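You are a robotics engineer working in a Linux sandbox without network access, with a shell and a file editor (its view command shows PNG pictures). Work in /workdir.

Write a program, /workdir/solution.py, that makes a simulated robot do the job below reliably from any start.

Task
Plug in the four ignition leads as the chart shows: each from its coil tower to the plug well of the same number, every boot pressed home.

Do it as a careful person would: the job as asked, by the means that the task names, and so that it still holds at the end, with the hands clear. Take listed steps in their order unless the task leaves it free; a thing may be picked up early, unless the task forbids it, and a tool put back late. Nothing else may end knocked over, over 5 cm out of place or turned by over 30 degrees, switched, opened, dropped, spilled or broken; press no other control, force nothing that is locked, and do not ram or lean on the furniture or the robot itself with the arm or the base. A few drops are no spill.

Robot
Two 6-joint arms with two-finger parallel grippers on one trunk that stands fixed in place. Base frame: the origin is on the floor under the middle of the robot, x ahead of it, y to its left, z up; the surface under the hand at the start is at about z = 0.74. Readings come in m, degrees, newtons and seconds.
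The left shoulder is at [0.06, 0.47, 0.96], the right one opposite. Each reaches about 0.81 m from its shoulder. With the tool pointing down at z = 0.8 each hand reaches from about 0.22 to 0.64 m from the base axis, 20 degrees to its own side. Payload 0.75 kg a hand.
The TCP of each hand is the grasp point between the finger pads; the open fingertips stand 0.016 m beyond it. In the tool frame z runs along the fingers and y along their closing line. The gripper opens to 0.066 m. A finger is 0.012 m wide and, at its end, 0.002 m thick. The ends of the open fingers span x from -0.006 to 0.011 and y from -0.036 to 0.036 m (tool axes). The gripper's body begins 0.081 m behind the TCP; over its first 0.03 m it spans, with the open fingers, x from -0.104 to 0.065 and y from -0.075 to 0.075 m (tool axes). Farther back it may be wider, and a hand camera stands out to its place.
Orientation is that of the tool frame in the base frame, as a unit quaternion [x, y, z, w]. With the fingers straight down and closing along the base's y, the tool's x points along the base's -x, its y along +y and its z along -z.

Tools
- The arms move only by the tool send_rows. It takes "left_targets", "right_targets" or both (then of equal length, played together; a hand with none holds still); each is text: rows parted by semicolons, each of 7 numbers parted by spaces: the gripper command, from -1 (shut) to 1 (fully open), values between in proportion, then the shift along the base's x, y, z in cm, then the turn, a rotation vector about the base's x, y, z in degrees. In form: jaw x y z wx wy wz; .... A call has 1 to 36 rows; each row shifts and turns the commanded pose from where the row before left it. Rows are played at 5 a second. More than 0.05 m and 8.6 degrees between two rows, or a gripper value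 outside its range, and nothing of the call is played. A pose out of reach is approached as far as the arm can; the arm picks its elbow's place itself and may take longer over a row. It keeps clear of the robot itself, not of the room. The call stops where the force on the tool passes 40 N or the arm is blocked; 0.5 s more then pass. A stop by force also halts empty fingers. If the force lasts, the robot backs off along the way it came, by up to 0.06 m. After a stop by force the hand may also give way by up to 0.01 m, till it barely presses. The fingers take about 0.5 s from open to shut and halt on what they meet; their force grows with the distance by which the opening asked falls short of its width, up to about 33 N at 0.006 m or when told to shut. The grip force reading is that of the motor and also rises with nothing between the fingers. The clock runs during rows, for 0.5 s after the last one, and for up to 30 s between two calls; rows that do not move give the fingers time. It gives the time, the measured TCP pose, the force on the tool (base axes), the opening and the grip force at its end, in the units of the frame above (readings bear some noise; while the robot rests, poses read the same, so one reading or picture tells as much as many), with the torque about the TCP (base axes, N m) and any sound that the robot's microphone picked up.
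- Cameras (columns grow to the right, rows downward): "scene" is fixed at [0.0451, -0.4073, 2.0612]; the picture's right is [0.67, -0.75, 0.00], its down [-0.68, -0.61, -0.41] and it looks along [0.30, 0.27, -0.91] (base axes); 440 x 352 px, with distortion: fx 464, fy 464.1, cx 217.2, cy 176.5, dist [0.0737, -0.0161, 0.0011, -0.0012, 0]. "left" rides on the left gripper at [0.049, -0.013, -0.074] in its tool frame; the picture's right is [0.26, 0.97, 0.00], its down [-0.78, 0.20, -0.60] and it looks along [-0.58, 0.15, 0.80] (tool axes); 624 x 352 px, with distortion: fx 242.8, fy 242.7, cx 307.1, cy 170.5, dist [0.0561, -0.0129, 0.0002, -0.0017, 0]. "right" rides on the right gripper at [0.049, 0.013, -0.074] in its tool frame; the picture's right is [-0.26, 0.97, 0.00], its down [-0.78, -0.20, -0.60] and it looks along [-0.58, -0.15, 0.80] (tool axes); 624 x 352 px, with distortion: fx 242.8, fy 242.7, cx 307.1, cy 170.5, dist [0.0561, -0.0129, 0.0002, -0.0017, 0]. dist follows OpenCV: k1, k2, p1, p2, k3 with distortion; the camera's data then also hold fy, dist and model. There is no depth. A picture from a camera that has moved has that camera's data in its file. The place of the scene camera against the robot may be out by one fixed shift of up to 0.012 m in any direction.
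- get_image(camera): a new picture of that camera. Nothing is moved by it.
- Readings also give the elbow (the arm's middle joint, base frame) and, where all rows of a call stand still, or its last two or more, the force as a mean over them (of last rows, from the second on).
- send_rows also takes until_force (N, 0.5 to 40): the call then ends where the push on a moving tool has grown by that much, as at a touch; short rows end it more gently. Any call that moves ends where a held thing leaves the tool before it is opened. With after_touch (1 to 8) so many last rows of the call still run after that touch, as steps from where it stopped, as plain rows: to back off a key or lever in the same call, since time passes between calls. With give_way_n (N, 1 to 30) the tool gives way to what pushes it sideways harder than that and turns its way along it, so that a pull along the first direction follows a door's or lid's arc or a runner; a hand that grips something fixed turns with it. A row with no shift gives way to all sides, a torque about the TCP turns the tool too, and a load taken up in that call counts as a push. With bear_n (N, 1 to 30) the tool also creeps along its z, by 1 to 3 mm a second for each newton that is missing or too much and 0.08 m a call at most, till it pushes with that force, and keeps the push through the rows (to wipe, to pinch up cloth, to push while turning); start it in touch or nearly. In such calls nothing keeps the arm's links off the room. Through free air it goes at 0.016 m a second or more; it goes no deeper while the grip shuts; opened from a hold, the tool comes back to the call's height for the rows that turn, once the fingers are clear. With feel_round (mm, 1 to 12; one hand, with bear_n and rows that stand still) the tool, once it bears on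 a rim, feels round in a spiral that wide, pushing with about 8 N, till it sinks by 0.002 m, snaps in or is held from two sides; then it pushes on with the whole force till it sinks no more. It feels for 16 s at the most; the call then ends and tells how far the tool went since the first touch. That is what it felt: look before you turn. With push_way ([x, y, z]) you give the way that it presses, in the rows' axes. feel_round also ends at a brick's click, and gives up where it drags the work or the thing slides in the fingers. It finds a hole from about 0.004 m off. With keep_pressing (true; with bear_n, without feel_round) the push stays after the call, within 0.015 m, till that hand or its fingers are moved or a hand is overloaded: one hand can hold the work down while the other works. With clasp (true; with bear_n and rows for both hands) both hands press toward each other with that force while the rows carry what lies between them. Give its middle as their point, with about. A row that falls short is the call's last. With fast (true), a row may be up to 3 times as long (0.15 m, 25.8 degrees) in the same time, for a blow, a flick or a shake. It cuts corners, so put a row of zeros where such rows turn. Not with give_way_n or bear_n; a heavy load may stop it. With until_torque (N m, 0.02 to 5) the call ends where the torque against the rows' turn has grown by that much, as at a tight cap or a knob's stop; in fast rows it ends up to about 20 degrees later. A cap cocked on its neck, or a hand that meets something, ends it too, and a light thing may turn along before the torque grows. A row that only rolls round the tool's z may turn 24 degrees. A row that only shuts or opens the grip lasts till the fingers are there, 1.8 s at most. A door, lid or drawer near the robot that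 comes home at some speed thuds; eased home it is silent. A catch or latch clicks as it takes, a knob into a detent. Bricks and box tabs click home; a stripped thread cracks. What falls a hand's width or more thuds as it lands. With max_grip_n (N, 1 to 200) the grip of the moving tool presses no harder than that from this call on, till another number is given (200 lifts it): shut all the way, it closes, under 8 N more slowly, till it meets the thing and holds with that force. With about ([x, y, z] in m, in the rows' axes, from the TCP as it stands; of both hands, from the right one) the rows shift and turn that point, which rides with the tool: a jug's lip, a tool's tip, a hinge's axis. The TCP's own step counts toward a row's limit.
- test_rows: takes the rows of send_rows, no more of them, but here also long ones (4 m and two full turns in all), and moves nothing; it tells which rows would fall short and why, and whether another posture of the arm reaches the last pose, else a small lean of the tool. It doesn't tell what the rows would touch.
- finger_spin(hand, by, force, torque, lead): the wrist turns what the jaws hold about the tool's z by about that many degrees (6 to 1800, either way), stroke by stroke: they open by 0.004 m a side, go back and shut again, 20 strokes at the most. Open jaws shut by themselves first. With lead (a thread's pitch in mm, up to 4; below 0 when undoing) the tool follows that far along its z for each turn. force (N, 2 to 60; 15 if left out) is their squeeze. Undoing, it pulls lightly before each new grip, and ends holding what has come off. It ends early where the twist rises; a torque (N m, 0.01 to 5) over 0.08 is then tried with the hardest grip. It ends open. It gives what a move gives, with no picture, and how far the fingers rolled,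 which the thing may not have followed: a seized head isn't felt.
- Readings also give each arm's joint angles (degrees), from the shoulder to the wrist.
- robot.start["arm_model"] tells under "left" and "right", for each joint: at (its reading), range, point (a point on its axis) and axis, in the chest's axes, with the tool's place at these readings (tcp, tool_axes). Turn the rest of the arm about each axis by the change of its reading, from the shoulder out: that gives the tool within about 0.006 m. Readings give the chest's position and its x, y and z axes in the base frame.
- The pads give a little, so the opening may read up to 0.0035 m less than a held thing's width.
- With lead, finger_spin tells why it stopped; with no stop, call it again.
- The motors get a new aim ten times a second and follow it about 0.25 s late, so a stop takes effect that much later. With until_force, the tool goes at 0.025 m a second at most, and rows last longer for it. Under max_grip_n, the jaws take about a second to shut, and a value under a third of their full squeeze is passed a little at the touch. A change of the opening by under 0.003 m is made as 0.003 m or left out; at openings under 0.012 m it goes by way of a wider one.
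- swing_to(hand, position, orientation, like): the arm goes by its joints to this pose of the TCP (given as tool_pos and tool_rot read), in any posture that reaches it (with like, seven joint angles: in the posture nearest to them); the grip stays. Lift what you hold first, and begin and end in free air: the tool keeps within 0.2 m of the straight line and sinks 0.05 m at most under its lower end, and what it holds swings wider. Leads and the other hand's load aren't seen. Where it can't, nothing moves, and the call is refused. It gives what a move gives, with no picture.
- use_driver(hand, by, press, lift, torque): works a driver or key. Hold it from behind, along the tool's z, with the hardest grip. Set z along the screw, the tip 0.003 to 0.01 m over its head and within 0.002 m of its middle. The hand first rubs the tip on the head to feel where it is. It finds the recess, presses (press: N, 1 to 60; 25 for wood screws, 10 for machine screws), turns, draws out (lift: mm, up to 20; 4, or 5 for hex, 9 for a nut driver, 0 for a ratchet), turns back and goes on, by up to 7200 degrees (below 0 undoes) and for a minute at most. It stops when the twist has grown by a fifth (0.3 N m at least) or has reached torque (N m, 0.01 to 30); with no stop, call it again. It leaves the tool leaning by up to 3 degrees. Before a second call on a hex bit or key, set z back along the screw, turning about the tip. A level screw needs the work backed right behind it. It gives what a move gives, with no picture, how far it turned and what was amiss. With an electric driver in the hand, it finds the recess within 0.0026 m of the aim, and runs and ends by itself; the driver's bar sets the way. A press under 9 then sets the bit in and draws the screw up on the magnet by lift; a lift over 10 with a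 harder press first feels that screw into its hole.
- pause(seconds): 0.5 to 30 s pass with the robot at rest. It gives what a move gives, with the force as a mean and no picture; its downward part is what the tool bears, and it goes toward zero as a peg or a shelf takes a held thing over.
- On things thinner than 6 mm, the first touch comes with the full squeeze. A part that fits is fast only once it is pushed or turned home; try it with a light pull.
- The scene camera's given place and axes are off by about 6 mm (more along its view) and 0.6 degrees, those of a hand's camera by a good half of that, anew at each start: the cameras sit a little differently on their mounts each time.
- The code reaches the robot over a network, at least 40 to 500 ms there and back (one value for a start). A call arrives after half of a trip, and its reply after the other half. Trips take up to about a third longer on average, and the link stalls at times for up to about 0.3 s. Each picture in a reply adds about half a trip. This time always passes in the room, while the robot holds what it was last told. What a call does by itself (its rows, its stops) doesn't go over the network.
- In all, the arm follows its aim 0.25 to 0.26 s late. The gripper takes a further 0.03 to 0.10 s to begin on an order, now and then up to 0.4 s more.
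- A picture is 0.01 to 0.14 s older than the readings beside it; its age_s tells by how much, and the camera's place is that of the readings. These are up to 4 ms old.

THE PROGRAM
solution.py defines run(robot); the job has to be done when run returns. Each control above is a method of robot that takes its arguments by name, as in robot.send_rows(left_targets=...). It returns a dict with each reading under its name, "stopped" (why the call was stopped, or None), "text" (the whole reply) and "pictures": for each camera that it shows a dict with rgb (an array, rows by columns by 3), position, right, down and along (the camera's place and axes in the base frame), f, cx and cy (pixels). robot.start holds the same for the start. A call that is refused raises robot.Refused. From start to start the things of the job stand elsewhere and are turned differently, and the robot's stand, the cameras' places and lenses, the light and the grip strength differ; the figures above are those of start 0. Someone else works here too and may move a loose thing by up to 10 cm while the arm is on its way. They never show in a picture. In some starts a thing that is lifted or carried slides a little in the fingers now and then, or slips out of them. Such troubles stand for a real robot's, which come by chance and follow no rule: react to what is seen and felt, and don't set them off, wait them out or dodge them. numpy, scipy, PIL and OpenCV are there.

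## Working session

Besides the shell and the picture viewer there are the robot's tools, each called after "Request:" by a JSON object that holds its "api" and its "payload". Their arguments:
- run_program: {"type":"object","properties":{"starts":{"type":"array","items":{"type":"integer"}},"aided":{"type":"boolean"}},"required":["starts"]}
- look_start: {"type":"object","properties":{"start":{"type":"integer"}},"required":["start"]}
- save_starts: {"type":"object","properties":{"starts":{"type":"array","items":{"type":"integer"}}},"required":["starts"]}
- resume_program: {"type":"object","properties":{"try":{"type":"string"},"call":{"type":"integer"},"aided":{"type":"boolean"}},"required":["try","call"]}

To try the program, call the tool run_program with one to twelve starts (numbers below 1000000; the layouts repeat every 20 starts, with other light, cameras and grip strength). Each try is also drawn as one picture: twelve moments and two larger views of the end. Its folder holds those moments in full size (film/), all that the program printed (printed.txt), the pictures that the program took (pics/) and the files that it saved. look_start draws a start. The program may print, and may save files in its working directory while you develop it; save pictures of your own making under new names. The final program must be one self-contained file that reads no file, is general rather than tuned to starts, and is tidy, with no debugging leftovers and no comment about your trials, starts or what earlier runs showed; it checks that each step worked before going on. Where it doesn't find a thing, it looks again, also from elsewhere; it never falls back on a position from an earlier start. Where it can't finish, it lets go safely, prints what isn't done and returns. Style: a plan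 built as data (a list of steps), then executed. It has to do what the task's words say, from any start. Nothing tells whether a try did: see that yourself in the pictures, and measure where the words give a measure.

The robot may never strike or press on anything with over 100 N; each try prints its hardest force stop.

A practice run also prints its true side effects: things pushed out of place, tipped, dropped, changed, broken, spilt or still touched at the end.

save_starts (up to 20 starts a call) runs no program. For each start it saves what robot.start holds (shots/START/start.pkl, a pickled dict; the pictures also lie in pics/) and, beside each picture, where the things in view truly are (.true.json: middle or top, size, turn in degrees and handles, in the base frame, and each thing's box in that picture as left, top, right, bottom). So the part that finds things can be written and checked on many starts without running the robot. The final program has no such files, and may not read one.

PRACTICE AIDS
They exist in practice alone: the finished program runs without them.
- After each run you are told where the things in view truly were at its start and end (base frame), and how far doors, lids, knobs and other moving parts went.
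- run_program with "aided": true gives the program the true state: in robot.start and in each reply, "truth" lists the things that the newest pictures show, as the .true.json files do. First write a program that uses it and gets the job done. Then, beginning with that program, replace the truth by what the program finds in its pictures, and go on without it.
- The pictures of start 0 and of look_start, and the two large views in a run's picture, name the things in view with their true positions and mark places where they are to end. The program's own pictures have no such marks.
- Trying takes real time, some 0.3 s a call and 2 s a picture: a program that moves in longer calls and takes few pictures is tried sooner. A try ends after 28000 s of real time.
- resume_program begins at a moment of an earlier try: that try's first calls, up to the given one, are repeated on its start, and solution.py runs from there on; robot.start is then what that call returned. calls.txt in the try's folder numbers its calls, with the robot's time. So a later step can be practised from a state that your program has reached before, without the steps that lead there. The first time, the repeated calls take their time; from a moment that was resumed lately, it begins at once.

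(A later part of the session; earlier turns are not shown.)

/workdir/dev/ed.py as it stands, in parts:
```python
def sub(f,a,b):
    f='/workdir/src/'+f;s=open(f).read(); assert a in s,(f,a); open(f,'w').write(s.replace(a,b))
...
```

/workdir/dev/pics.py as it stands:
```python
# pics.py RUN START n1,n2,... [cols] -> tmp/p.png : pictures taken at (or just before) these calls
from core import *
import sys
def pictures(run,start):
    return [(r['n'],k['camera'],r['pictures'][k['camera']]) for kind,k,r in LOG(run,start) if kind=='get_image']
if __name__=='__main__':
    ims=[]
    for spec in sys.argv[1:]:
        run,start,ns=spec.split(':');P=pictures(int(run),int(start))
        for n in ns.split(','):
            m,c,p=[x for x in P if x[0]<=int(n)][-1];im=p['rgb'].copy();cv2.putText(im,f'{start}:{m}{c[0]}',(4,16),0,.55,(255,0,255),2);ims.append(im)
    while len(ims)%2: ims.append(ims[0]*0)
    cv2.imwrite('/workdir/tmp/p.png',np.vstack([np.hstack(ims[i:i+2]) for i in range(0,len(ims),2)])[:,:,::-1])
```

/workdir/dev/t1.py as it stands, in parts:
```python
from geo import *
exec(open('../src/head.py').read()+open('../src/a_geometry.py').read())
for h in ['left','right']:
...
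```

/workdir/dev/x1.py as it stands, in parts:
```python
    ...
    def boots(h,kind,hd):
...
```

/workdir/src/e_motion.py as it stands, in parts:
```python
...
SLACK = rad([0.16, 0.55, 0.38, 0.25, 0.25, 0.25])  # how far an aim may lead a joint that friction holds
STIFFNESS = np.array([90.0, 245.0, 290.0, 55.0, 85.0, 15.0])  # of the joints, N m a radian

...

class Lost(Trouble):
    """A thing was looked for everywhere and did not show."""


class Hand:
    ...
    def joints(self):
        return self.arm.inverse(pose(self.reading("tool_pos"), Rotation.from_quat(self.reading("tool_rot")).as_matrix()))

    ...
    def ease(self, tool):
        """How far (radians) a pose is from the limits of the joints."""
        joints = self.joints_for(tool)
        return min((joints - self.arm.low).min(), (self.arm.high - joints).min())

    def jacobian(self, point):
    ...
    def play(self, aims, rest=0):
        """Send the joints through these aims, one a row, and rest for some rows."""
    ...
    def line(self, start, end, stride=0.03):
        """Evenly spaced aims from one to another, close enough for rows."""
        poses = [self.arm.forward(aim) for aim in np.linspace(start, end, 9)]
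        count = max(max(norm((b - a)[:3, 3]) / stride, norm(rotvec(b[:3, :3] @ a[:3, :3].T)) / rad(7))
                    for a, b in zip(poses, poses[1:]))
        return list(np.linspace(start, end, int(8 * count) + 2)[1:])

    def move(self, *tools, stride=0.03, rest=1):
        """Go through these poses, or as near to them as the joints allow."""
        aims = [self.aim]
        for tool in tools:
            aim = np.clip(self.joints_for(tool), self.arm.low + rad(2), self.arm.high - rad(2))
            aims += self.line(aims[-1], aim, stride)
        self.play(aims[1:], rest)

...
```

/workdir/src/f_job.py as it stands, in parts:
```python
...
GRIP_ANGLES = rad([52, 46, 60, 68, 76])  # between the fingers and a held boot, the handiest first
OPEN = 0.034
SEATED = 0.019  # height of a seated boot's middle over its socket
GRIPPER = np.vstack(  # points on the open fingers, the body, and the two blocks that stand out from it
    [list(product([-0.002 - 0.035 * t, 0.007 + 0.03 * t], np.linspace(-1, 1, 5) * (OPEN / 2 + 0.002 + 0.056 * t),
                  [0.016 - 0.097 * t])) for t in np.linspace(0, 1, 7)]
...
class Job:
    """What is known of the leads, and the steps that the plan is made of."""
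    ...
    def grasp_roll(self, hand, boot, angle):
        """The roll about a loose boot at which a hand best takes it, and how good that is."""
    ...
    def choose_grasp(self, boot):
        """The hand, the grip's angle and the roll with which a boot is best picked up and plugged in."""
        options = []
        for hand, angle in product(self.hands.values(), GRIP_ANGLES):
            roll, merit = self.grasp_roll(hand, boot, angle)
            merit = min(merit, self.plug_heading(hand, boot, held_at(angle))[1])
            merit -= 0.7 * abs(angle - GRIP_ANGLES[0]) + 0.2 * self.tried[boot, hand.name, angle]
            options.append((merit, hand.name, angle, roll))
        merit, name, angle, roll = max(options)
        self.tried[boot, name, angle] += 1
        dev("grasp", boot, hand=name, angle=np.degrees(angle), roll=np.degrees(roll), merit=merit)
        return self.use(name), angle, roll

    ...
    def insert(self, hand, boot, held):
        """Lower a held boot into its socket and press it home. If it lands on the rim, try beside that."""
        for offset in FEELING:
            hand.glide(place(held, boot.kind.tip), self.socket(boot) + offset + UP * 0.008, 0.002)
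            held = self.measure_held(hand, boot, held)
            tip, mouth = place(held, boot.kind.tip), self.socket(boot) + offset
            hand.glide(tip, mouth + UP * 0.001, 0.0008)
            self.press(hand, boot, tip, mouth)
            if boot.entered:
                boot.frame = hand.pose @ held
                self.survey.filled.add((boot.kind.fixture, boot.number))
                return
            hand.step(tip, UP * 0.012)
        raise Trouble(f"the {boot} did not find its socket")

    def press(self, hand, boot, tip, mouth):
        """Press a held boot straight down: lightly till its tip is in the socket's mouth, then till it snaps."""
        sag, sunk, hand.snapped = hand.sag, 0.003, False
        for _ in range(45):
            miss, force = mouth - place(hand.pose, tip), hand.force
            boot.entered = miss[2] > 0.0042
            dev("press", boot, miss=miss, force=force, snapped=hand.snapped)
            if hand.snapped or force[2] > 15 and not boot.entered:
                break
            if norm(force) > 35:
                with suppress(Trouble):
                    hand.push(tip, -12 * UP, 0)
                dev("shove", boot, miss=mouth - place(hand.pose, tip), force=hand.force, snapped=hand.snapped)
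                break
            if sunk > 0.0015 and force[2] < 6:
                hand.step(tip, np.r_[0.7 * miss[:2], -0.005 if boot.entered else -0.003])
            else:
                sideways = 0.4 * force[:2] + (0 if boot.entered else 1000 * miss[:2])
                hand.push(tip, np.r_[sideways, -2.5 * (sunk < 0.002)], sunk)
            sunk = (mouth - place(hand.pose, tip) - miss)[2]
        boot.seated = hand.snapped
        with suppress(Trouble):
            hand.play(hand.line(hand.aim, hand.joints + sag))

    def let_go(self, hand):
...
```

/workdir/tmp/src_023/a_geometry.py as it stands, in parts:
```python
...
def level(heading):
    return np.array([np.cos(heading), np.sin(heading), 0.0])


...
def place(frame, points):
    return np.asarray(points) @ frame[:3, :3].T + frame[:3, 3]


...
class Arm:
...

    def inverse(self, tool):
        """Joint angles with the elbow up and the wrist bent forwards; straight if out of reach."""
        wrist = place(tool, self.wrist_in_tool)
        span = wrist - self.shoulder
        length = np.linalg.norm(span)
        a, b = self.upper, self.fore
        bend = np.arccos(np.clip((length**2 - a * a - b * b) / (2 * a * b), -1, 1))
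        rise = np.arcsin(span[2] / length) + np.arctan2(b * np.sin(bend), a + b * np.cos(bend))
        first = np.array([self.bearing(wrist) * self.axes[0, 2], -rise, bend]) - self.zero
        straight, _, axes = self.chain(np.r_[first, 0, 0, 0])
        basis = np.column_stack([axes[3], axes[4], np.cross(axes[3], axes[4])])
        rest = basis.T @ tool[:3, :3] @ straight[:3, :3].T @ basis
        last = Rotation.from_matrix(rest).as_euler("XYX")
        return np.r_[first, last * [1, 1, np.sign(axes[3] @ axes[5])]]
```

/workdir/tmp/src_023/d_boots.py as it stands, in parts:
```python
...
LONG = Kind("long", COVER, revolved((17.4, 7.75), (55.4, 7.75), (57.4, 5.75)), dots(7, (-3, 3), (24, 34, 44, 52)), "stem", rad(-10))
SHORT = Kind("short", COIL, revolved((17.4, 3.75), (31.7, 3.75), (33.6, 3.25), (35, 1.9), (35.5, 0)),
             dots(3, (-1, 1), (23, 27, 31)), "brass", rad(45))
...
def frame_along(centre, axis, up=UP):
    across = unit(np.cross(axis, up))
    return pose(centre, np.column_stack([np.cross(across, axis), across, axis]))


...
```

```bash
cd /workdir && cat > dev/rims.py <<'E'
import sys,glob,pickle,numpy as np
rim=[];ok=[]
for dd in sorted(d for r in sys.argv[1:] for d in glob.glob(f'/workdir/runs/{int(r):03d}_start*')):
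    log=pickle.load(open(dd+'/log.pkl','rb'));seq=[];last=None
    rows=[(k,a,r) for k,a,r in log if k in('dev','send_rows')]
    for i,(k,a,r) in enumerate(rows):
        if k=='send_rows': last=r;hand=list(a)[0].split('_')[0];continue
        if a['what']!='press': continue
        seq.append(a)
        nxt=[x for x in rows[i+1:i+3]]
        if len(nxt)==2 and nxt[1][0]=='dev' and nxt[1][1]['what']=='press' and not (a['force'][2]>15 and a['miss'][2]<=.0042): continue
        b=a['boot'];tag=f"{dd.split('/')[-1]} {b[0]}{b[2][0].upper()}"
        if a['miss'][2]<=.0042 and not a['snapped']:
            z=[x[2][hand+'_tool_pos'][2] for x in rows[i+1:i+8] if x[0]=='send_rows'][:2]
            d=[(a['miss'][2]+last[hand+'_tool_pos'][2]-q)*1000 for q in z]
            rim.append(d[0]);print(tag,' '.join(f"{s['miss'][2]*1000:.1f}/{s['force'][2]:.0f}" for s in seq[-4:]),'eased',np.round(d,1))
        elif b[2]=='short' and seq[0]['miss'][2]<.002:
            ok.append(max([s['force'][2] for s in seq if s['miss'][2]<=.0042]))
        seq=[]
print(len(ok),'short presses that entered; top force before 4.2 mm:',np.percentile(ok,[10,50,75,90,100]).round(0))
E
python dev/rims.py 21 22 23 24 25
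```

```text
021_start11 3S -0.7/2 1.9/3 3.4/7 3.7/16 eased [ 3.7 -3.8]
021_start11 3S 1.0/3 3.2/5 3.4/10 3.7/16 eased [ 3.5 -2.5]
021_start11 3S 1.5/4 1.6/11 1.8/12 2.0/16 eased [ 3.2 -3.3]
021_start11 3S 1.4/6 1.5/12 1.5/12 2.9/16 eased [ 3.7 -0.8]
021_start13 1S 2.1/4 2.3/10 2.6/14 3.1/17 eased [3.2 3.3]
021_start13 1S 0.6/7 0.7/10 0.6/12 0.6/16 eased [ 0.7 -0.8]
021_start13 1S 0.6/10 0.6/10 0.6/14 0.7/17 eased [0.6 0.4]
021_start13 4S 1.3/3 2.6/6 3.2/11 3.5/15 eased [4.9 4.2]
021_start13 4S 0.8/11 0.8/13 0.7/15 0.8/18 eased [0.4 2.1]
021_start13 4S 0.4/5 0.5/10 0.5/14 0.5/17 eased [ 0.5 -0.1]
021_start13 4S 0.4/7 0.7/10 0.8/14 0.8/16 eased [ 0.7 -3.1]
021_start9 1S 2.5/4 2.7/7 3.6/12 4.0/16 eased [4.  3.9]
022_start34 1S 2.2/3 2.1/8 2.2/13 2.9/16 eased [7.8 1.4]
022_start36 3S 0.2/3 1.7/6 1.9/14 2.2/16 eased [ 3.6 -2.7]
022_start36 4S 0.5/8 0.5/9 0.5/15 0.4/16 eased [ 7.6 -4.6]
022_start39 2S -0.4/3 2.0/4 2.5/10 2.7/16 eased [ 2.7 -3.1]
023_start1040 1S 1.3/6 1.1/10 1.8/14 2.0/17 eased [ 6.1 -0.7]
023_start2141 3L 0.4/6 0.5/10 1.5/14 2.0/17 eased [7.9 8.3]
023_start2141 2S -0.1/1 3.1/4 3.3/12 3.8/16 eased [ 8.3 -1.7]
023_start2141 2S 1.9/3 2.1/7 2.2/13 2.6/16 eased [ 2.5 -1.7]
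023_start2141 2S 1.1/4 1.3/9 1.4/13 1.8/16 eased [ 1.6 -1.5]
023_start2141 2S 0.6/5 0.7/9 0.9/13 1.0/18 eased [ 0.5 -1.7]
023_start6525 4S 0.6/2 1.8/5 2.1/10 2.1/15 eased [ 2.  -1.3]
023_start8767 4S 1.2/3 1.6/9 1.8/11 3.3/15 eased [8.1 6.7]
024_start0 1S 1.5/3 2.7/4 2.6/13 2.7/18 eased [3.8 3.5]
024_start14 1S 0.5/7 0.6/12 1.1/12 1.6/17 eased [ 2.7 -1. ]
024_start15 1S 1.3/2 2.9/8 3.3/14 3.8/18 eased [9.7 0.5]
024_start15 3S 0.9/2 2.3/5 3.2/12 3.5/16 eased [ 5.7 -4.2]
024_start3 1L 0.6/3 0.9/9 1.1/13 1.4/18 eased [ 1.9 -2.7]
025_start0 3L 1.2/8 1.4/8 2.2/13 2.8/16 eased [10.7 10.9]
025_start14 1S 1.2/10 1.2/12 2.4/12 3.3/19 eased [10.1  1.8]
025_start14 3S -0.2/-4 0.8/4 0.9/10 1.0/16 eased [ 1.1 -4.1]
025_start2 3S 0.5/3 1.3/10 2.0/13 2.9/17 eased [10.1 -2.6]
025_start7 3S 0.8/11 0.8/13 1.0/15 1.1/18 eased [1.  0.7]
025_start7 4S 0.9/7 1.2/10 2.0/14 3.4/18 eased [9.2 8.7]
025_start7 4S 2.8/5 3.0/9 3.2/12 3.2/17 eased [9.4 9. ]
127 short presses that entered; top force before 4.2 mm: [ 3.  9. 12. 14. 15.]
```

```bash
cd /workdir && python - <<'E'
import sys; sys.path.insert(0,'dev')
from ed import sub, between
F='f_job.py'
sub(F,'''SEATED = 0.019  # height of a seated boot's middle over its socket
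''','''SEATED = 0.019  # height of a seated boot's middle over its socket
ENTERED = 0.0042  # a tip that is this far down is past the socket's rim
''')
sub(F,'''            self.press(hand, boot, tip, mouth)
            if boot.entered:
''','''            self.press(hand, boot, tip, mouth)
            if boot.entered and not boot.seated:
                self.press(hand, boot, tip, mouth)
            if boot.entered:
''')
sub(F,'''            boot.entered = miss[2] > 0.0042
''','''            boot.entered = miss[2] > ENTERED
''')
sub(F,'''        boot.seated = hand.snapped
        with suppress(Trouble):
            hand.play(hand.line(hand.aim, hand.joints + sag))
''','''        with suppress(Trouble):
            hand.play(hand.line(hand.aim, hand.joints + sag))  # a wedged tip may slide in as the push eases
        boot.seated = hand.snapped
        boot.entered = boot.seated or mouth[2] - place(hand.pose, tip)[2] > ENTERED
''')
E_='e_motion.py'
sub(E_,'''STIFFNESS =''','''MARGIN = rad([2, 2, 10, 2, 2, 2])  # how far long moves keep the joints from their limits
STIFFNESS =''')
sub(E_,"self.arm.low + rad(2), self.arm.high - rad(2))","self.arm.low + MARGIN, self.arm.high - MARGIN)")
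E
cat dev/t8.py | head -20; cat > dev/t9.py <<'E'
from core import *
class R: pass
def dev(*a,**k): pass
r=R(); r.start=pickle.load(open('/workdir/shots/0/start.pkl','rb'))
job=Job(r)
for cx,cy in ((0.565,0.003),):
  job.survey.state[36:44]=cx,cy,.8,0,cx,cy-.306,.804,0
  for kind,spots in ((LONG,[(.28,.42),(.45,.42),(.28,.2),(.45,.2),(.28,.03),(.43,.03),(.38,-.15)]),(SHORT,[(.28,-.48),(.43,-.48),(.28,-.3),(.43,-.3),(.28,-.1),(.43,-.1)])):
    print(kind.name,' '*8,*[f'{h:5d}' for h in range(-180,180,30)])
    for x,y in spots:
        b=job.boots[3,kind];row=[]
        for h in range(-180,180,30):
            b.frame=frame_along(np.array([x,y,.7505]),level(rad(h)))
            best=max((job.grasp_roll(hand,b,a)[1],hand.name[0]) for hand in job.hands.values() for a in GRIP_ANGLES[::2])
            row.append(f'{best[0]:4.1f}{best[1]}')
        print(f'{x:5.2f} {y:5.2f}  ',*row)
E
cd dev && time python t9.py
```

```text
from core import *
class R: pass
def job_for(s,cx,cy):
    r=R();r.start=S(s);j=Job(r);j.survey.state[36:44]=[cx,cy,.8,0,cx,cy-.306,.804,0];return j
def seat(j,n,k):
    b=j.boots[n,k];b.entered=True;b.frame=pose(j.socket(b)+UP*SEATED,TOOL_DOWN)
if __name__=='__main__':
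  for cx,cy in((.565,0),(.515,0),(.565,.15),(.515,.15)):
    for done,n in(((3,),1),((3,4),1),((1,4),3),((1,3),4),((2,),4),((2,),1),((1,2,3),4)):
        j=job_for(0,cx,cy)
        for d in done: seat(j,d,LONG);seat(j,d,SHORT)
        o=[j.plug_heading(j.hands['right'],j.boots[n,SHORT],held_at(a)) for a in rad([46,52,68])]
        print((cx,cy),done,n,[f'{np.degrees(h):.0f}:{m:.2f}' for h,m in o])
long           -180  -150  -120   -90   -60   -30     0    30    60    90   120   150
 0.28  0.42    1.0l  1.0l  1.0l  1.0l  1.0l  0.9l  0.9l  1.0l  1.0l  1.0l  1.0l  1.0l
 0.45  0.42    1.0l  1.0l  1.0l  1.0l  1.0l  1.0l  1.0l  1.0l  1.0l  1.0l  1.0l  1.0l
 0.28  0.20    1.0l  1.0l  1.0l  1.0l  1.0l  1.0l  1.0l  1.0l  1.0l  1.0l  1.0l  1.0l
 0.45  0.20    1.0l -0.0l  1.0l  1.0l  1.0l  0.2l  1.0l  1.0l  1.0l  1.0l  0.0l  1.0l
 0.28  0.03    1.0l  1.0l  1.0l  1.0l  0.6r  1.0r  1.0r  1.0r  1.0l  1.0r  1.0r  1.0r
 0.43  0.03   -0.1l  0.4l  1.0l  1.0l  1.0l  1.0l  1.0l  1.0r  0.8r  1.0r -0.0r -0.1r
 0.38 -0.15    1.0r  1.0r  1.0r  1.0r  1.0r  1.0r  1.0r  1.0r  1.0r  1.0r  1.0r  1.0r
short           -180  -150  -120   -90   -60   -30     0    30    60    90   120   150
 0.28 -0.48    1.0r  1.0r  1.0r  1.0r  1.0r  1.0r -0.0r  1.0r  1.0r  1.0r  1.0r  1.0r
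 0.43 -0.48    1.0r  1.0r  1.0r  1.0r  1.0r  1.0r -0.0r  1.0r  1.0r  1.0r  1.0r  1.0r
 0.28 -0.30    1.0r  1.0r  1.0r  1.0r  1.0r  1.0r  1.0r  0.8r  1.0r  1.0r  1.0r  1.0r
 0.43 -0.30    1.0r  1.0r  1.0r  1.0r  1.0r  1.0r  1.0r  0.7r  1.0r  1.0r  1.0r  1.0r
 0.28 -0.10    1.0r  1.0r  1.0r  1.0r  1.0r  1.0r  1.0r  1.0r -0.0r  1.0r  1.0r  1.0r
 0.43 -0.10    1.0r  0.7r  0.7r  1.0r  1.0r  1.0r  1.0r  1.0r  1.0r  1.0r  1.0r  1.0r
real	0m11.620s
user	0m11.816s
sys	0m0.008s
```

```bash
cd /workdir && python - <<'E'
import sys; sys.path.insert(0,'dev')
from ed import sub, between
F='f_job.py';E_='e_motion.py'
sub('a_geometry.py','''    def inverse(self, tool):''','''    def reaches(self, tool):
        return norm(place(tool, self.wrist_in_tool) - self.shoulder) < self.upper + self.fore

    def inverse(self, tool):''')
sub(E_,'''        """How far (radians) a pose is from the limits of the joints."""
''','''        """How far (radians) a pose is from the limits of the joints."""
        if not self.arm.reaches(tool):
            return -np.pi
''')
sub(E_,'''class Lost(Trouble):
    """A thing was looked for everywhere and did not show."""''','''class DeadEnd(Trouble):
    """A step did not work, and trying it again at once will not help."""''')
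s=open('src/f_job.py').read().replace('Lost','DeadEnd');open('src/f_job.py','w').write(s)
sub(F,'''        self.tried[boot, name, angle] += 1
''','''        if merit < -2:
            raise DeadEnd(f"no hand can take the {boot} where it lies")
        self.tried[boot, name, angle] += 1
''')
E
./build.sh dev/rec.py
```

```text
1398 solution.py
```

Request:
{"api": "run_program", "payload": {"starts": [111,231,351,110,230,117,237,121,125,119]}}

```text
start 111: the program ran to its end; ended at 669 s after 531 calls; force stops 5, the hardest at 53 N; side effects: none; picture: runs/026_start111/film.png
truly, at the start (base frame, m): red ignition lead middle [0.417, -0.078, 0.745]; red long boot middle [0.384, 0.258, 0.75], turned -82.0 degrees; red short boot middle [0.423, -0.406, 0.75], turned -78.0 degrees; yellow ignition lead middle [0.263, -0.159, 0.744]; yellow long boot middle [0.263, 0.162, 0.75], turned -86.0 degrees; yellow short boot middle [0.264, -0.468, 0.75], turned -137.0 degrees; green ignition lead middle [0.417, -0.141, 0.747]; green long boot middle [0.427, 0.098, 0.757], turned 4.0 degrees; green short boot middle [0.37, -0.363, 0.751], turned -118.0 degrees; blue ignition lead middle [0.312, -0.111, 0.745]; blue long boot middle [0.303, 0.115, 0.75], turned -91.0 degrees; blue short boot middle [0.319, -0.325, 0.75], turned 86.0 degrees; lead chart middle [0.754, -0.18, 0.873], turned -79.0 degrees
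truly, at the end (base frame, m): red ignition lead middle [0.485, -0.075, 0.846]; red long boot middle [0.515, 0.135, 0.805], turned -10.0 degrees; red short boot middle [0.539, -0.275, 0.821], turned -131.0 degrees; yellow ignition lead middle [0.512, -0.15, 0.952]; yellow long boot middle [0.515, 0.047, 0.806], turned -8.0 degrees; yellow short boot middle [0.491, -0.333, 0.821], turned 135.0 degrees; green ignition lead middle [0.516, -0.157, 0.929]; green long boot middle [0.515, -0.041, 0.805], turned 89.0 degrees; green short boot middle [0.491, -0.275, 0.821], turned 133.0 degrees; blue ignition lead middle [0.526, -0.233, 0.926]; blue long boot middle [0.515, -0.129, 0.805], turned -11.0 degrees; blue short boot middle [0.539, -0.333, 0.821], turned 136.0 degrees

start 231: the program ran to its end; ended at 1602 s after 1344 calls; force stops 38, the hardest at 53 N; side effects: none; picture: runs/026_start231/film.png
truly, at the start (base frame, m): red ignition lead middle [0.417, -0.078, 0.745]; red long boot middle [0.384, 0.258, 0.75], turned -82.0 degrees; red short boot middle [0.424, -0.406, 0.75], turned -78.0 degrees; yellow ignition lead middle [0.263, -0.158, 0.744]; yellow long boot middle [0.263, 0.163, 0.75], turned -86.0 degrees; yellow short boot middle [0.264, -0.468, 0.75], turned -137.0 degrees; green ignition lead middle [0.417, -0.141, 0.747]; green long boot middle [0.427, 0.098, 0.757], turned 4.0 degrees; green short boot middle [0.37, -0.363, 0.751], turned -118.0 degrees; blue ignition lead middle [0.312, -0.111, 0.745]; blue long boot middle [0.303, 0.115, 0.75], turned -91.0 degrees; blue short boot middle [0.32, -0.325, 0.75], turned 86.0 degrees
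truly, at the end (base frame, m): red ignition lead middle [0.518, -0.117, 0.848]; red long boot middle [0.515, 0.135, 0.805], turned -11.0 degrees; red short boot middle [0.54, -0.275, 0.821], turned -70.0 degrees; yellow ignition lead middle [0.507, -0.149, 0.953]; yellow long boot middle [0.515, 0.047, 0.805], turned -10.0 degrees; yellow short boot middle [0.491, -0.333, 0.822], turned 135.0 degrees; green ignition lead middle [0.53, -0.168, 0.85]; green long boot middle [0.515, -0.041, 0.805], turned -26.0 degrees; green short boot middle [0.491, -0.275, 0.824], turned -105.0 degrees; blue ignition lead middle [0.533, -0.234, 0.929]; blue long boot middle [0.515, -0.129, 0.81], turned -12.0 degrees; blue short boot middle [0.539, -0.333, 0.821], turned 135.0 degrees
Trouble: the right arm fell short: stopped in row 1 (right hand): the force on the tool passed its limit at 40 N (the readings are from after the stop); the commanded pose is now the measured one.
Trouble: the right arm fell short: stopped in row 1 (right hand): the force on the tool passed its limit at 42 N (the readings are from after the stop); the commanded pose is now the measured one.
Not done: short boot 3 (green), long boot 4 (blue) not pressed home.

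start 351: the program ran to its end; ended at 569 s after 422 calls; force stops 0; side effects: none; picture: runs/026_start351/film.png
truly, at the start (base frame, m): red ignition lead middle [0.417, -0.078, 0.745]; red long boot middle [0.384, 0.258, 0.75], turned -82.0 degrees; red short boot middle [0.423, -0.406, 0.75], turned -78.0 degrees; yellow ignition lead middle [0.263, -0.159, 0.744]; yellow long boot middle [0.263, 0.162, 0.75], turned -86.0 degrees; yellow short boot middle [0.264, -0.468, 0.75], turned -137.0 degrees; green ignition lead middle [0.417, -0.141, 0.747]; green long boot middle [0.427, 0.098, 0.757], turned 4.0 degrees; green short boot middle [0.37, -0.363, 0.751], turned -118.0 degrees; blue ignition lead middle [0.312, -0.111, 0.745]; blue long boot middle [0.303, 0.115, 0.75], turned -91.0 degrees; blue short boot middle [0.319, -0.325, 0.75], turned 86.0 degrees
truly, at the end (base frame, m): red ignition lead middle [0.544, -0.099, 0.919]; red long boot middle [0.515, 0.135, 0.805], turned -10.0 degrees; red short boot middle [0.539, -0.275, 0.821], turned -174.0 degrees; yellow ignition lead middle [0.5, -0.15, 0.952]; yellow long boot middle [0.515, 0.047, 0.805], turned -9.0 degrees; yellow short boot middle [0.491, -0.333, 0.821], turned 135.0 degrees; green ignition lead middle [0.537, -0.169, 0.916]; green long boot middle [0.515, -0.041, 0.806], turned -25.0 degrees; green short boot middle [0.491, -0.275, 0.821], turned 150.0 degrees; blue ignition lead middle [0.536, -0.232, 0.927]; blue long boot middle [0.515, -0.129, 0.805], turned -11.0 degrees; blue short boot middle [0.539, -0.333, 0.821], turned 135.0 degrees

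start 110: the program ran to its end; ended at 550 s after 421 calls; force stops 0; side effects: none; picture: runs/026_start110/film.png
truly, at the start (base frame, m): red ignition lead middle [0.429, -0.057, 0.744]; red long boot middle [0.381, 0.279, 0.75], turned -85.0 degrees; red short boot middle [0.481, -0.38, 0.75], turned -81.0 degrees; yellow ignition lead middle [0.3, -0.047, 0.744]; yellow long boot middle [0.295, 0.274, 0.75], turned -85.0 degrees; yellow short boot middle [0.306, -0.357, 0.75], turned -136.0 degrees; green ignition lead middle [0.451, -0.03, 0.747]; green long boot middle [0.455, 0.211, 0.75], turned -100.0 degrees; green short boot middle [0.436, -0.259, 0.751], turned -97.0 degrees; blue ignition lead middle [0.351, -0.099, 0.745]; blue long boot middle [0.353, 0.127, 0.75], turned -94.0 degrees; blue short boot middle [0.347, -0.313, 0.75], turned 83.0 degrees
truly, at the end (base frame, m): red ignition lead middle [0.596, -0.073, 0.957]; red long boot middle [0.565, 0.135, 0.805], turned -10.0 degrees; red short boot middle [0.589, -0.275, 0.821], turned 180.0 degrees; yellow ignition lead middle [0.573, -0.15, 0.95]; yellow long boot middle [0.565, 0.047, 0.805], turned -10.0 degrees; yellow short boot middle [0.541, -0.333, 0.821], turned 135.0 degrees; green ignition lead middle [0.567, -0.158, 0.931]; green long boot middle [0.565, -0.041, 0.805], turned -31.0 degrees; green short boot middle [0.541, -0.275, 0.821], turned -135.0 degrees; blue ignition lead middle [0.578, -0.232, 0.927]; blue long boot middle [0.565, -0.129, 0.806], turned -11.0 degrees; blue short boot middle [0.589, -0.333, 0.821], turned 136.0 degrees

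start 230: the program ran to its end; ended at 638 s after 446 calls; force stops 1, the hardest at 42 N; side effects: none; picture: runs/026_start230/film.png
truly, at the start (base frame, m): red ignition lead middle [0.429, -0.057, 0.744]; red long boot middle [0.38, 0.279, 0.75], turned -85.0 degrees; red short boot middle [0.481, -0.379, 0.75], turned -81.0 degrees; yellow ignition lead middle [0.3, -0.047, 0.744]; yellow long boot middle [0.295, 0.274, 0.75], turned -85.0 degrees; yellow short boot middle [0.306, -0.357, 0.75], turned -136.0 degrees; green ignition lead middle [0.451, -0.03, 0.747]; green long boot middle [0.455, 0.211, 0.75], turned -100.0 degrees; green short boot middle [0.436, -0.259, 0.751], turned -97.0 degrees; blue ignition lead middle [0.351, -0.099, 0.745]; blue long boot middle [0.353, 0.127, 0.75], turned -94.0 degrees; blue short boot middle [0.348, -0.313, 0.75], turned 83.0 degrees
truly, at the end (base frame, m): red ignition lead middle [0.594, -0.072, 0.959]; red long boot middle [0.565, 0.135, 0.806], turned -11.0 degrees; red short boot middle [0.589, -0.274, 0.822], turned -180.0 degrees; yellow ignition lead middle [0.573, -0.15, 0.949]; yellow long boot middle [0.565, 0.047, 0.805], turned -10.0 degrees; yellow short boot middle [0.541, -0.333, 0.821], turned 135.0 degrees; green ignition lead middle [0.567, -0.159, 0.931]; green long boot middle [0.565, -0.041, 0.805], turned -32.0 degrees; green short boot middle [0.541, -0.275, 0.821], turned -135.0 degrees; blue ignition lead middle [0.578, -0.232, 0.927]; blue long boot middle [0.565, -0.129, 0.805], turned -10.0 degrees; blue short boot middle [0.589, -0.333, 0.821], turned 135.0 degrees

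start 117: the program ran to its end; ended at 514 s after 418 calls; force stops 0; side effects: none; picture: runs/026_start117/film.png
truly, at the start (base frame, m): red ignition lead middle [0.333, 0.012, 0.744]; red long boot middle [0.319, 0.35, 0.75], turned -84.0 degrees; red short boot middle [0.325, -0.317, 0.75], turned -99.0 degrees; yellow ignition lead middle [0.268, -0.008, 0.744]; yellow long boot middle [0.258, 0.313, 0.75], turned -83.0 degrees; yellow short boot middle [0.278, -0.318, 0.75], turned -112.0 degrees; green ignition lead middle [0.405, -0.028, 0.745]; green long boot middle [0.403, 0.213, 0.75], turned -90.0 degrees; green short boot middle [0.407, -0.257, 0.75], turned -99.0 degrees; blue ignition lead middle [0.265, -0.003, 0.751]; blue long boot middle [0.284, 0.221, 0.753], turned -15.0 degrees; blue short boot middle [0.292, -0.214, 0.754], turned -164.0 degrees; lead chart middle [0.726, 0.104, 0.873], turned -85.0 degrees
truly, at the end (base frame, m): red ignition lead middle [0.541, 0.021, 0.957]; red long boot middle [0.515, 0.235, 0.805], turned -5.0 degrees; red short boot middle [0.539, -0.175, 0.821], turned 145.0 degrees; yellow ignition lead middle [0.518, -0.053, 0.951]; yellow long boot middle [0.515, 0.147, 0.805], turned -10.0 degrees; yellow short boot middle [0.491, -0.233, 0.821], turned 140.0 degrees; green ignition lead middle [0.513, -0.062, 0.93]; green long boot middle [0.515, 0.059, 0.805], turned -9.0 degrees; green short boot middle [0.491, -0.175, 0.821], turned 106.0 degrees; blue ignition lead middle [0.521, -0.132, 0.925]; blue long boot middle [0.515, -0.029, 0.805], turned 76.0 degrees; blue short boot middle [0.539, -0.233, 0.821], turned 45.0 degrees

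start 237: the program ran to its end; ended at 650 s after 493 calls; force stops 0; side effects: none; picture: runs/026_start237/film.png
truly, at the start (base frame, m): red ignition lead middle [0.333, 0.012, 0.744]; red long boot middle [0.319, 0.35, 0.75], turned -84.0 degrees; red short boot middle [0.325, -0.317, 0.75], turned -99.0 degrees; yellow ignition lead middle [0.268, -0.008, 0.744]; yellow long boot middle [0.258, 0.313, 0.75], turned -83.0 degrees; yellow short boot middle [0.278, -0.318, 0.75], turned -112.0 degrees; green ignition lead middle [0.405, -0.028, 0.745]; green long boot middle [0.403, 0.213, 0.75], turned -90.0 degrees; green short boot middle [0.407, -0.257, 0.75], turned -99.0 degrees; blue ignition lead middle [0.265, -0.003, 0.751]; blue long boot middle [0.284, 0.221, 0.753], turned -15.0 degrees; blue short boot middle [0.292, -0.214, 0.754], turned -164.0 degrees; lead chart middle [0.726, 0.104, 0.873], turned -85.0 degrees
truly, at the end (base frame, m): red ignition lead middle [0.542, 0.021, 0.957]; red long boot middle [0.515, 0.235, 0.805], turned -5.0 degrees; red short boot middle [0.539, -0.175, 0.821], turned 145.0 degrees; yellow ignition lead middle [0.514, -0.052, 0.951]; yellow long boot middle [0.515, 0.147, 0.805], turned -11.0 degrees; yellow short boot middle [0.491, -0.233, 0.821], turned 140.0 degrees; green ignition lead middle [0.513, -0.062, 0.93]; green long boot middle [0.515, 0.059, 0.805], turned -9.0 degrees; green short boot middle [0.491, -0.175, 0.821], turned 101.0 degrees; blue ignition lead middle [0.521, -0.132, 0.925]; blue long boot middle [0.515, -0.029, 0.805], turned 76.0 degrees; blue short boot middle [0.539, -0.233, 0.821], turned 45.0 degrees

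start 121: the program ran to its end; ended at 583 s after 408 calls; force stops 0; side effects: none; picture: runs/026_start121/film.png
truly, at the start (base frame, m): red ignition lead middle [0.406, 0.016, 0.744]; red long boot middle [0.413, 0.357, 0.75], turned -93.0 degrees; red short boot middle [0.398, -0.313, 0.75], turned 94.0 degrees; yellow ignition lead middle [0.341, -0.159, 0.744]; yellow long boot middle [0.303, 0.159, 0.75], turned -81.0 degrees; yellow short boot middle [0.383, -0.465, 0.75], turned -94.0 degrees; green ignition lead middle [0.45, -0.108, 0.745]; green long boot middle [0.431, 0.132, 0.75], turned -86.0 degrees; green short boot middle [0.468, -0.337, 0.75], turned -95.0 degrees; blue ignition lead middle [0.34, -0.102, 0.747]; blue long boot middle [0.349, 0.123, 0.75], turned -82.0 degrees; blue short boot middle [0.336, -0.317, 0.75], turned -88.0 degrees
truly, at the end (base frame, m): red ignition lead middle [0.594, -0.069, 0.959]; red long boot middle [0.565, 0.135, 0.805], turned -9.0 degrees; red short boot middle [0.589, -0.275, 0.821], turned -135.0 degrees; yellow ignition lead middle [0.571, -0.151, 0.951]; yellow long boot middle [0.565, 0.047, 0.805], turned -9.0 degrees; yellow short boot middle [0.541, -0.333, 0.821], turned 135.0 degrees; green ignition lead middle [0.566, -0.159, 0.931]; green long boot middle [0.565, -0.041, 0.805], turned -30.0 degrees; green short boot middle [0.541, -0.275, 0.821], turned -135.0 degrees; blue ignition lead middle [0.576, -0.233, 0.926]; blue long boot middle [0.565, -0.129, 0.805], turned -10.0 degrees; blue short boot middle [0.589, -0.333, 0.821], turned 135.0 degrees

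start 125: the program ran to its end; ended at 574 s after 439 calls; force stops 0; side effects: none; picture: runs/026_start125/film.png
truly, at the start (base frame, m): red ignition lead middle [0.327, 0.076, 0.744]; red long boot middle [0.319, 0.417, 0.75], turned -90.0 degrees; red short boot middle [0.334, -0.253, 0.75], turned 88.0 degrees; yellow ignition lead middle [0.268, 0.08, 0.744]; yellow long boot middle [0.278, 0.401, 0.75], turned -88.0 degrees; yellow short boot middle [0.259, -0.23, 0.75], turned -138.0 degrees; green ignition lead middle [0.394, -0.028, 0.745]; green long boot middle [0.395, 0.212, 0.751], turned -86.0 degrees; green short boot middle [0.396, -0.258, 0.75], turned -69.0 degrees; blue ignition lead middle [0.396, 0.103, 0.745]; blue long boot middle [0.372, 0.327, 0.75], turned -175.0 degrees; blue short boot middle [0.415, -0.11, 0.75], turned 88.0 degrees
truly, at the end (base frame, m): red ignition lead middle [0.54, 0.072, 0.957]; red long boot middle [0.515, 0.285, 0.805], turned -1.0 degrees; red short boot middle [0.539, -0.125, 0.821], turned 150.0 degrees; yellow ignition lead middle [0.513, 0.001, 0.952]; yellow long boot middle [0.515, 0.197, 0.805], turned -11.0 degrees; yellow short boot middle [0.491, -0.183, 0.821], turned 145.0 degrees; green ignition lead middle [0.518, -0.014, 0.929]; green long boot middle [0.515, 0.109, 0.805], turned -9.0 degrees; green short boot middle [0.491, -0.125, 0.821], turned 105.0 degrees; blue ignition lead middle [0.526, -0.078, 0.927]; blue long boot middle [0.515, 0.021, 0.805], turned -10.0 degrees; blue short boot middle [0.539, -0.183, 0.821], turned -125.0 degrees

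start 119: the program ran to its end; ended at 518 s after 423 calls; force stops 0; side effects: none; picture: runs/026_start119/film.png
truly, at the start (base frame, m): red ignition lead middle [0.373, -0.151, 0.744]; red long boot middle [0.385, 0.188, 0.75], turned -102.0 degrees; red short boot middle [0.375, -0.48, 0.75], turned 89.0 degrees; yellow ignition lead middle [0.274, -0.103, 0.744]; yellow long boot middle [0.283, 0.218, 0.75], turned -88.0 degrees; yellow short boot middle [0.265, -0.412, 0.75], turned -138.0 degrees; green ignition lead middle [0.402, -0.156, 0.745]; green long boot middle [0.407, 0.084, 0.75], turned -90.0 degrees; green short boot middle [0.412, -0.386, 0.75], turned 85.0 degrees; blue ignition lead middle [0.322, -0.064, 0.745]; blue long boot middle [0.321, 0.162, 0.75], turned -93.0 degrees; blue short boot middle [0.323, -0.279, 0.75], turned 84.0 degrees
truly, at the end (base frame, m): red ignition lead middle [0.543, -0.126, 0.957]; red long boot middle [0.515, 0.085, 0.805], turned -10.0 degrees; red short boot middle [0.539, -0.325, 0.821], turned 135.0 degrees; yellow ignition lead middle [0.526, -0.196, 0.952]; yellow long boot middle [0.515, -0.003, 0.805], turned -10.0 degrees; yellow short boot middle [0.491, -0.383, 0.821], turned -135.0 degrees; green ignition lead middle [0.52, -0.209, 0.93]; green long boot middle [0.515, -0.091, 0.805], turned -11.0 degrees; green short boot middle [0.491, -0.325, 0.821], turned -136.0 degrees; blue ignition lead middle [0.531, -0.28, 0.927]; blue long boot middle [0.515, -0.179, 0.805], turned -11.0 degrees; blue short boot middle [0.539, -0.383, 0.821], turned 135.0 degrees
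```

```bash
cd /workdir && python dev/brief.py 26:111 26:351 26:230 26:237 | sed -E 's/( f0\.[01])+/ f../g' | cut -c1-230; python dev/brief.py 26:231 -a | cut -c1-230 | head -30
```

```text
== 026_start111 checks {(3,1):3,(1,3):3} 1S:8.6 2L:1.7 1L:0.5 2L:0.6 3L:-1.0 4L:-0.6 1S:-1.4 2S:-1.6(q0.46 s0.74) 3S:0.3(q0.57 s0.97) 4S:-0.3
 91 1S f0.2 q0.91 R76 q0.87 q0.89 w14 hd60 P5(2mm 15N) P5(3mm 17N) P12(6mm 38N) SHOVE P9(7mm 39N) SHOVE g7.9 NOT
175 1S P12(13mm 35N) SHOVE! g-1.3
194 3L f0.4 q0.94/rest61.6 R52(m0.4) q0.88/rest59.1 q0.88/rest58.8 w14 H[3 0 2] hd0 h0.71 H[3 0 2] H[4 0 1] P16(16mm 35N) SHOVE P4(40mm 14N!) g-0.9
248 3S f.. q0.52/dip61 R52r30 q0.49/dip58/rest-4.6 q0.49/dip57/rest-1.8 w14 H[6 0 3] hd45 H[7 0 2] H[7 0 3] P9(17mm 19N!) g-0.7
330 4S f.. f0.7 q0.92/dip34 R52r-15 q0.87/dip35 q0.89/dip35 w14 hd45 P9(17mm 21N!) g-1.1
374 2L f1.0 q0.94 L52 q0.92 q0.93 w14 hd-10 P20(37mm 37N) SHOVE P13(38mm 36N) SHOVE g0.7 NOT
456 2S f.. f0.2 q0.87 R52 q0.89 q0.90 w14 hd45 P5(3mm 15N) P12(18mm 30N!) g-1.4(q0.66)
== 026_start351 checks {(3,1):6,(1,3):2} 1L:-0.3 2L:-0.9 3L:0.1 4L:0.2 1S:-1.2(q0.65 s1.00) 2S:-1.6(q0.46 s0.75) 3S:-0.7(q0.57 s1.00) 4S:0.2
 47 3L f1.0 q0.75/rest3.7 L60r-30(m-0.3) q0.77/rest4.9 q0.76/rest3.0 w13 hd-25 P12(39mm 16N!) g-0.2
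 95 3S f0.7 q0.87 R76(m0.6) q0.92 q0.92 w13 hd60 P10(18mm 21N!) g-1.4
134 1L f0.8 q0.87 L52r-15(m0.1) q0.89 q0.89 w13 hd-10 P16(39mm 26N!) g-1.4
184 1S f0.8 q0.85/dip25/rest1.8 R76(m0.4) q0.84/dip25 q0.84/dip25 w13 hd95 P12(17mm 24N!) g-1.1
276 4S f1.0 q0.92/dip34 R52r-15 q0.87/dip34 q0.88/dip34 w13 miss[-3  0 -1] hd45 P9(17mm 18N!) g-0.9
== 026_start230 checks {(3,1):5} 1L:0.0 2L:-0.2 3L:0.2 4L:0.2 1S:0.2 2S:-0.1(q0.48 s0.63) 3S:-1.0(q0.57 s0.84) 4S:-0.2
 41 3L f1.0 q0.93 L68(m0.5) q0.92 q0.93 w14 hd-30 P6(0mm 17N) P16(41mm 30N!) g-0.8
104 3S f0.9 q0.88/dip24 R52 q0.90/dip23 q0.91/dip24 w14 hd45 P13(14mm 35N) SHOVE! g-1.2
195 1S f0.6 q0.92 R76(m0.3) q0.91 q0.91 w14 hd90(m0.5) P13(17mm 24N!) g-0.8
387 2S f0.3 q0.53/dip9/rest3.9 R52r-15 q0.90 q0.89 R46 q0.90 q0.89 w14 hd45 P8(18mm 16N!) g-1.8(q0.56)
== 026_start237 checks {(4,2):5} 1L:-0.7 2L:-0.1 3L:0.0 4L:-1.5 1S:-0.1 2S:-0.5(q0.58 s1.00) 3S:-1.7(q0.63 s1.00) 4S:-0.6(q0.54 s1.00)
 89 1S f0.6 q0.84 R52 q0.85 q0.87 w13 hd55 P5(3mm 16N) P7(0mm 17N) P4(1mm 17N) P14(18mm 33N!) g-1.0
298 4S f0.9 q0.90/dip32 R52 q0.88/dip31/rest-2.1 q0.88/dip32/rest-2.1 w13 hd45 P4(3mm 17N) H[-2  0 12] P8(0mm 19N) P5(3mm 18N) P5(2mm 16N) P14(18mm 25N!) g-0.9
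== 026_start231 checks {(3,1):6,(1,3):3} 3S:3.5(q0.69 s1.00) 3S:4.3(q0.68 s1.00) 3S:3.2 3S:4.2(q0.68 s1.00) 3S:3.0(q0.69 s0.99) 4L:7.8 4L:6.6 4L:5.0 4L:3.2 4L:3.4 1L:0.4 2L:-0.2 3L:-1.6 4L:2.9 4L:2.5 4L:2.6 4L:2.5 4L:2.4 4L:2.4 1S
 47 3L f1.0 q0.79/rest5.4 L60r-30(m-0.1) q0.82/rest3.9 q0.88/rest4.4 w13 hd-25 P15(40mm 23N!) g-0.8
 92 3S f0.5 q0.81 R76 q0.91 q0.90 w13 hd60 P13(15mm 36N) SHOVE P10(15mm 36N) SHOVE g3.6 NOT
166 3S P12(15mm 36N) SHOVE g3.8 NOT
192 3S P11(15mm 38N) SHOVE g2.5 NOT
217 3S P11(14mm 37N) SHOVE g3.9 NOT
242 3S P10(15mm 36N) SHOVE g2.5 NOT
266 3S P10(15mm 37N) SHOVE g2.5 NOT
283 1L f0.9 q0.92 L52r-15(m0.2) q0.91 q0.92 w13 hd-10 P13(39mm 15N!) g-1.4
327 1S f0.8 q0.90/dip22/rest1.7 R52r15 q0.90/dip21 q0.90/dip22/rest1.5 w13 hd110 P9(18mm 19N!) g-1.4
367 4L f1.0 q0.94 R52 q0.93 q0.94/rest-1.6 w13 hd-10 P20(31mm 36N) SHOVE P11(31mm 35N) SHOVE g7.3 NOT
441 4L P13(33mm 36N) SHOVE g5.9 NOT
468 4L P14(34mm 36N) SHOVE g4.7 NOT
496 4L P13(35mm 35N) SHOVE g2.8 NOT
523 4L P14(37mm 36N) SHOVE g2.6 NOT
551 4L P14(36mm 37N) SHOVE g2.2 NOT
571 4S f0.9 q0.95/dip34 R52r-15 q0.92/dip34 q0.91/dip34 w13 hd45 P11(18mm 28N!) g-0.3
613 2L f1.0 q0.93 L52 q0.91 q0.91 w13 hd-10 P14(39mm 20N!) g-0.8
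659 2S f0.7 q0.91 R52 q0.90 q0.92 w13 hd45 P13(16mm 25N!) g0.0(q0.67)
721 4L P13(37mm 36N) SHOVE g2.1 NOT
748 4L P12(37mm 36N) SHOVE g2.3 NOT
774 4L P12(37mm 36N) SHOVE g1.5 NOT
800 4L P12(36mm 35N) **@812 the right arm fell short: stopped in row 1 (right hand): the force on ** NOT
824 4L P13(37mm 37N) SHOVE g2.0 NOT
851 4L P12(36mm 36N) SHOVE g2.1 NOT
881 3S h0.62 P12(13mm 35N) SHOVE g2.1 NOT
907 3S h0.66 P11(14mm 36N) SHOVE g2.3 NOT
932 3S h0.72 P11(14mm 36N) SHOVE g2.2(q0.70) NOT
957 3S h0.66 P12(14mm 38N) SHOVE g2.1 NOT
983 3S h0.66 P9(14mm 36N) SHOVE g2.3 NOT
```

View /workdir/runs/026_start231/film.png

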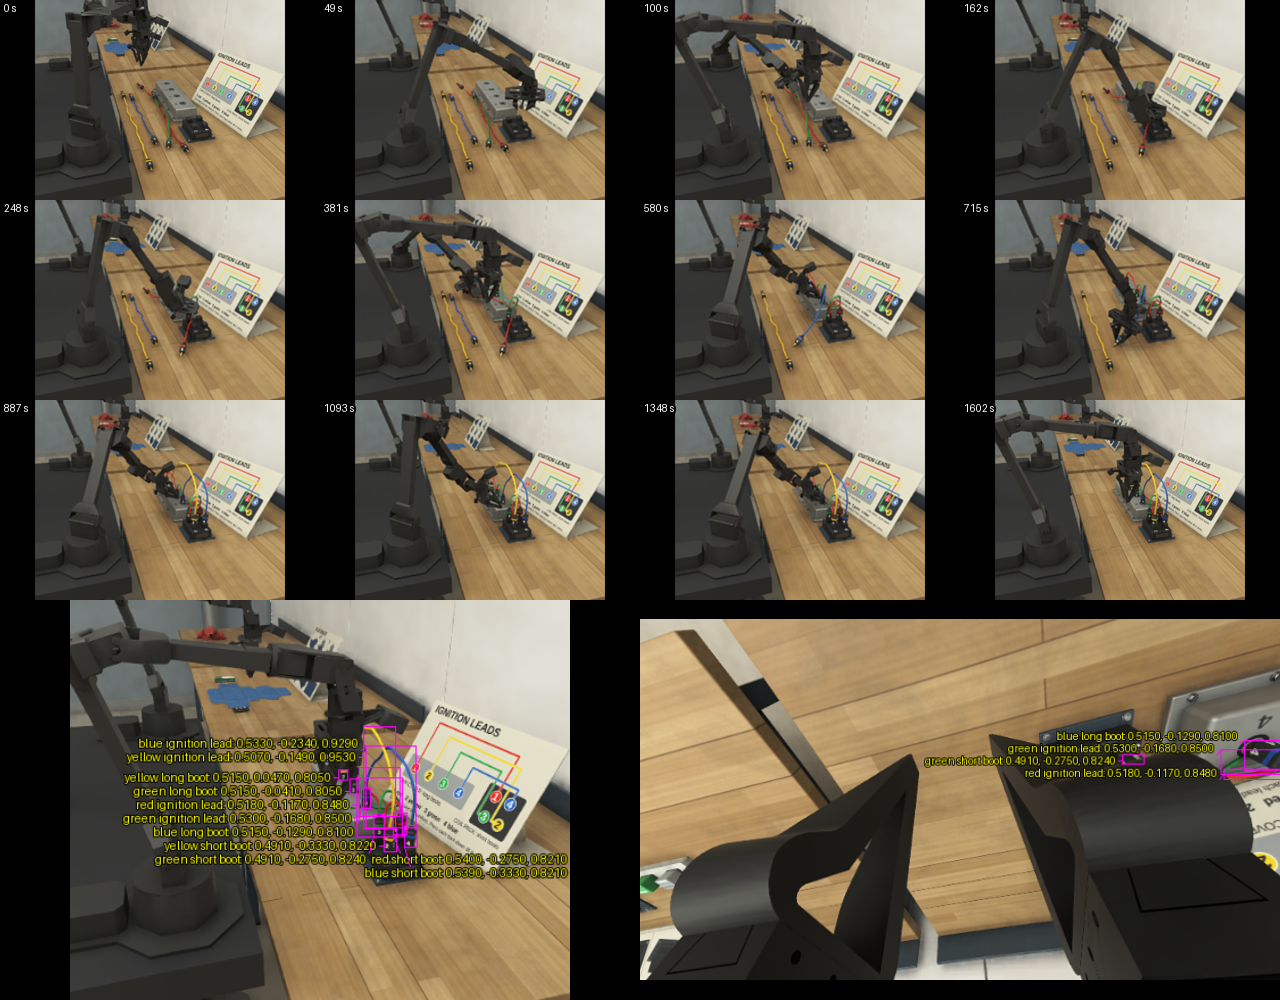

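```bash
cd /workdir/dev && python pics.py 26:231:49,92,112,166,395,441,700,880
```

```text
(no output)
```

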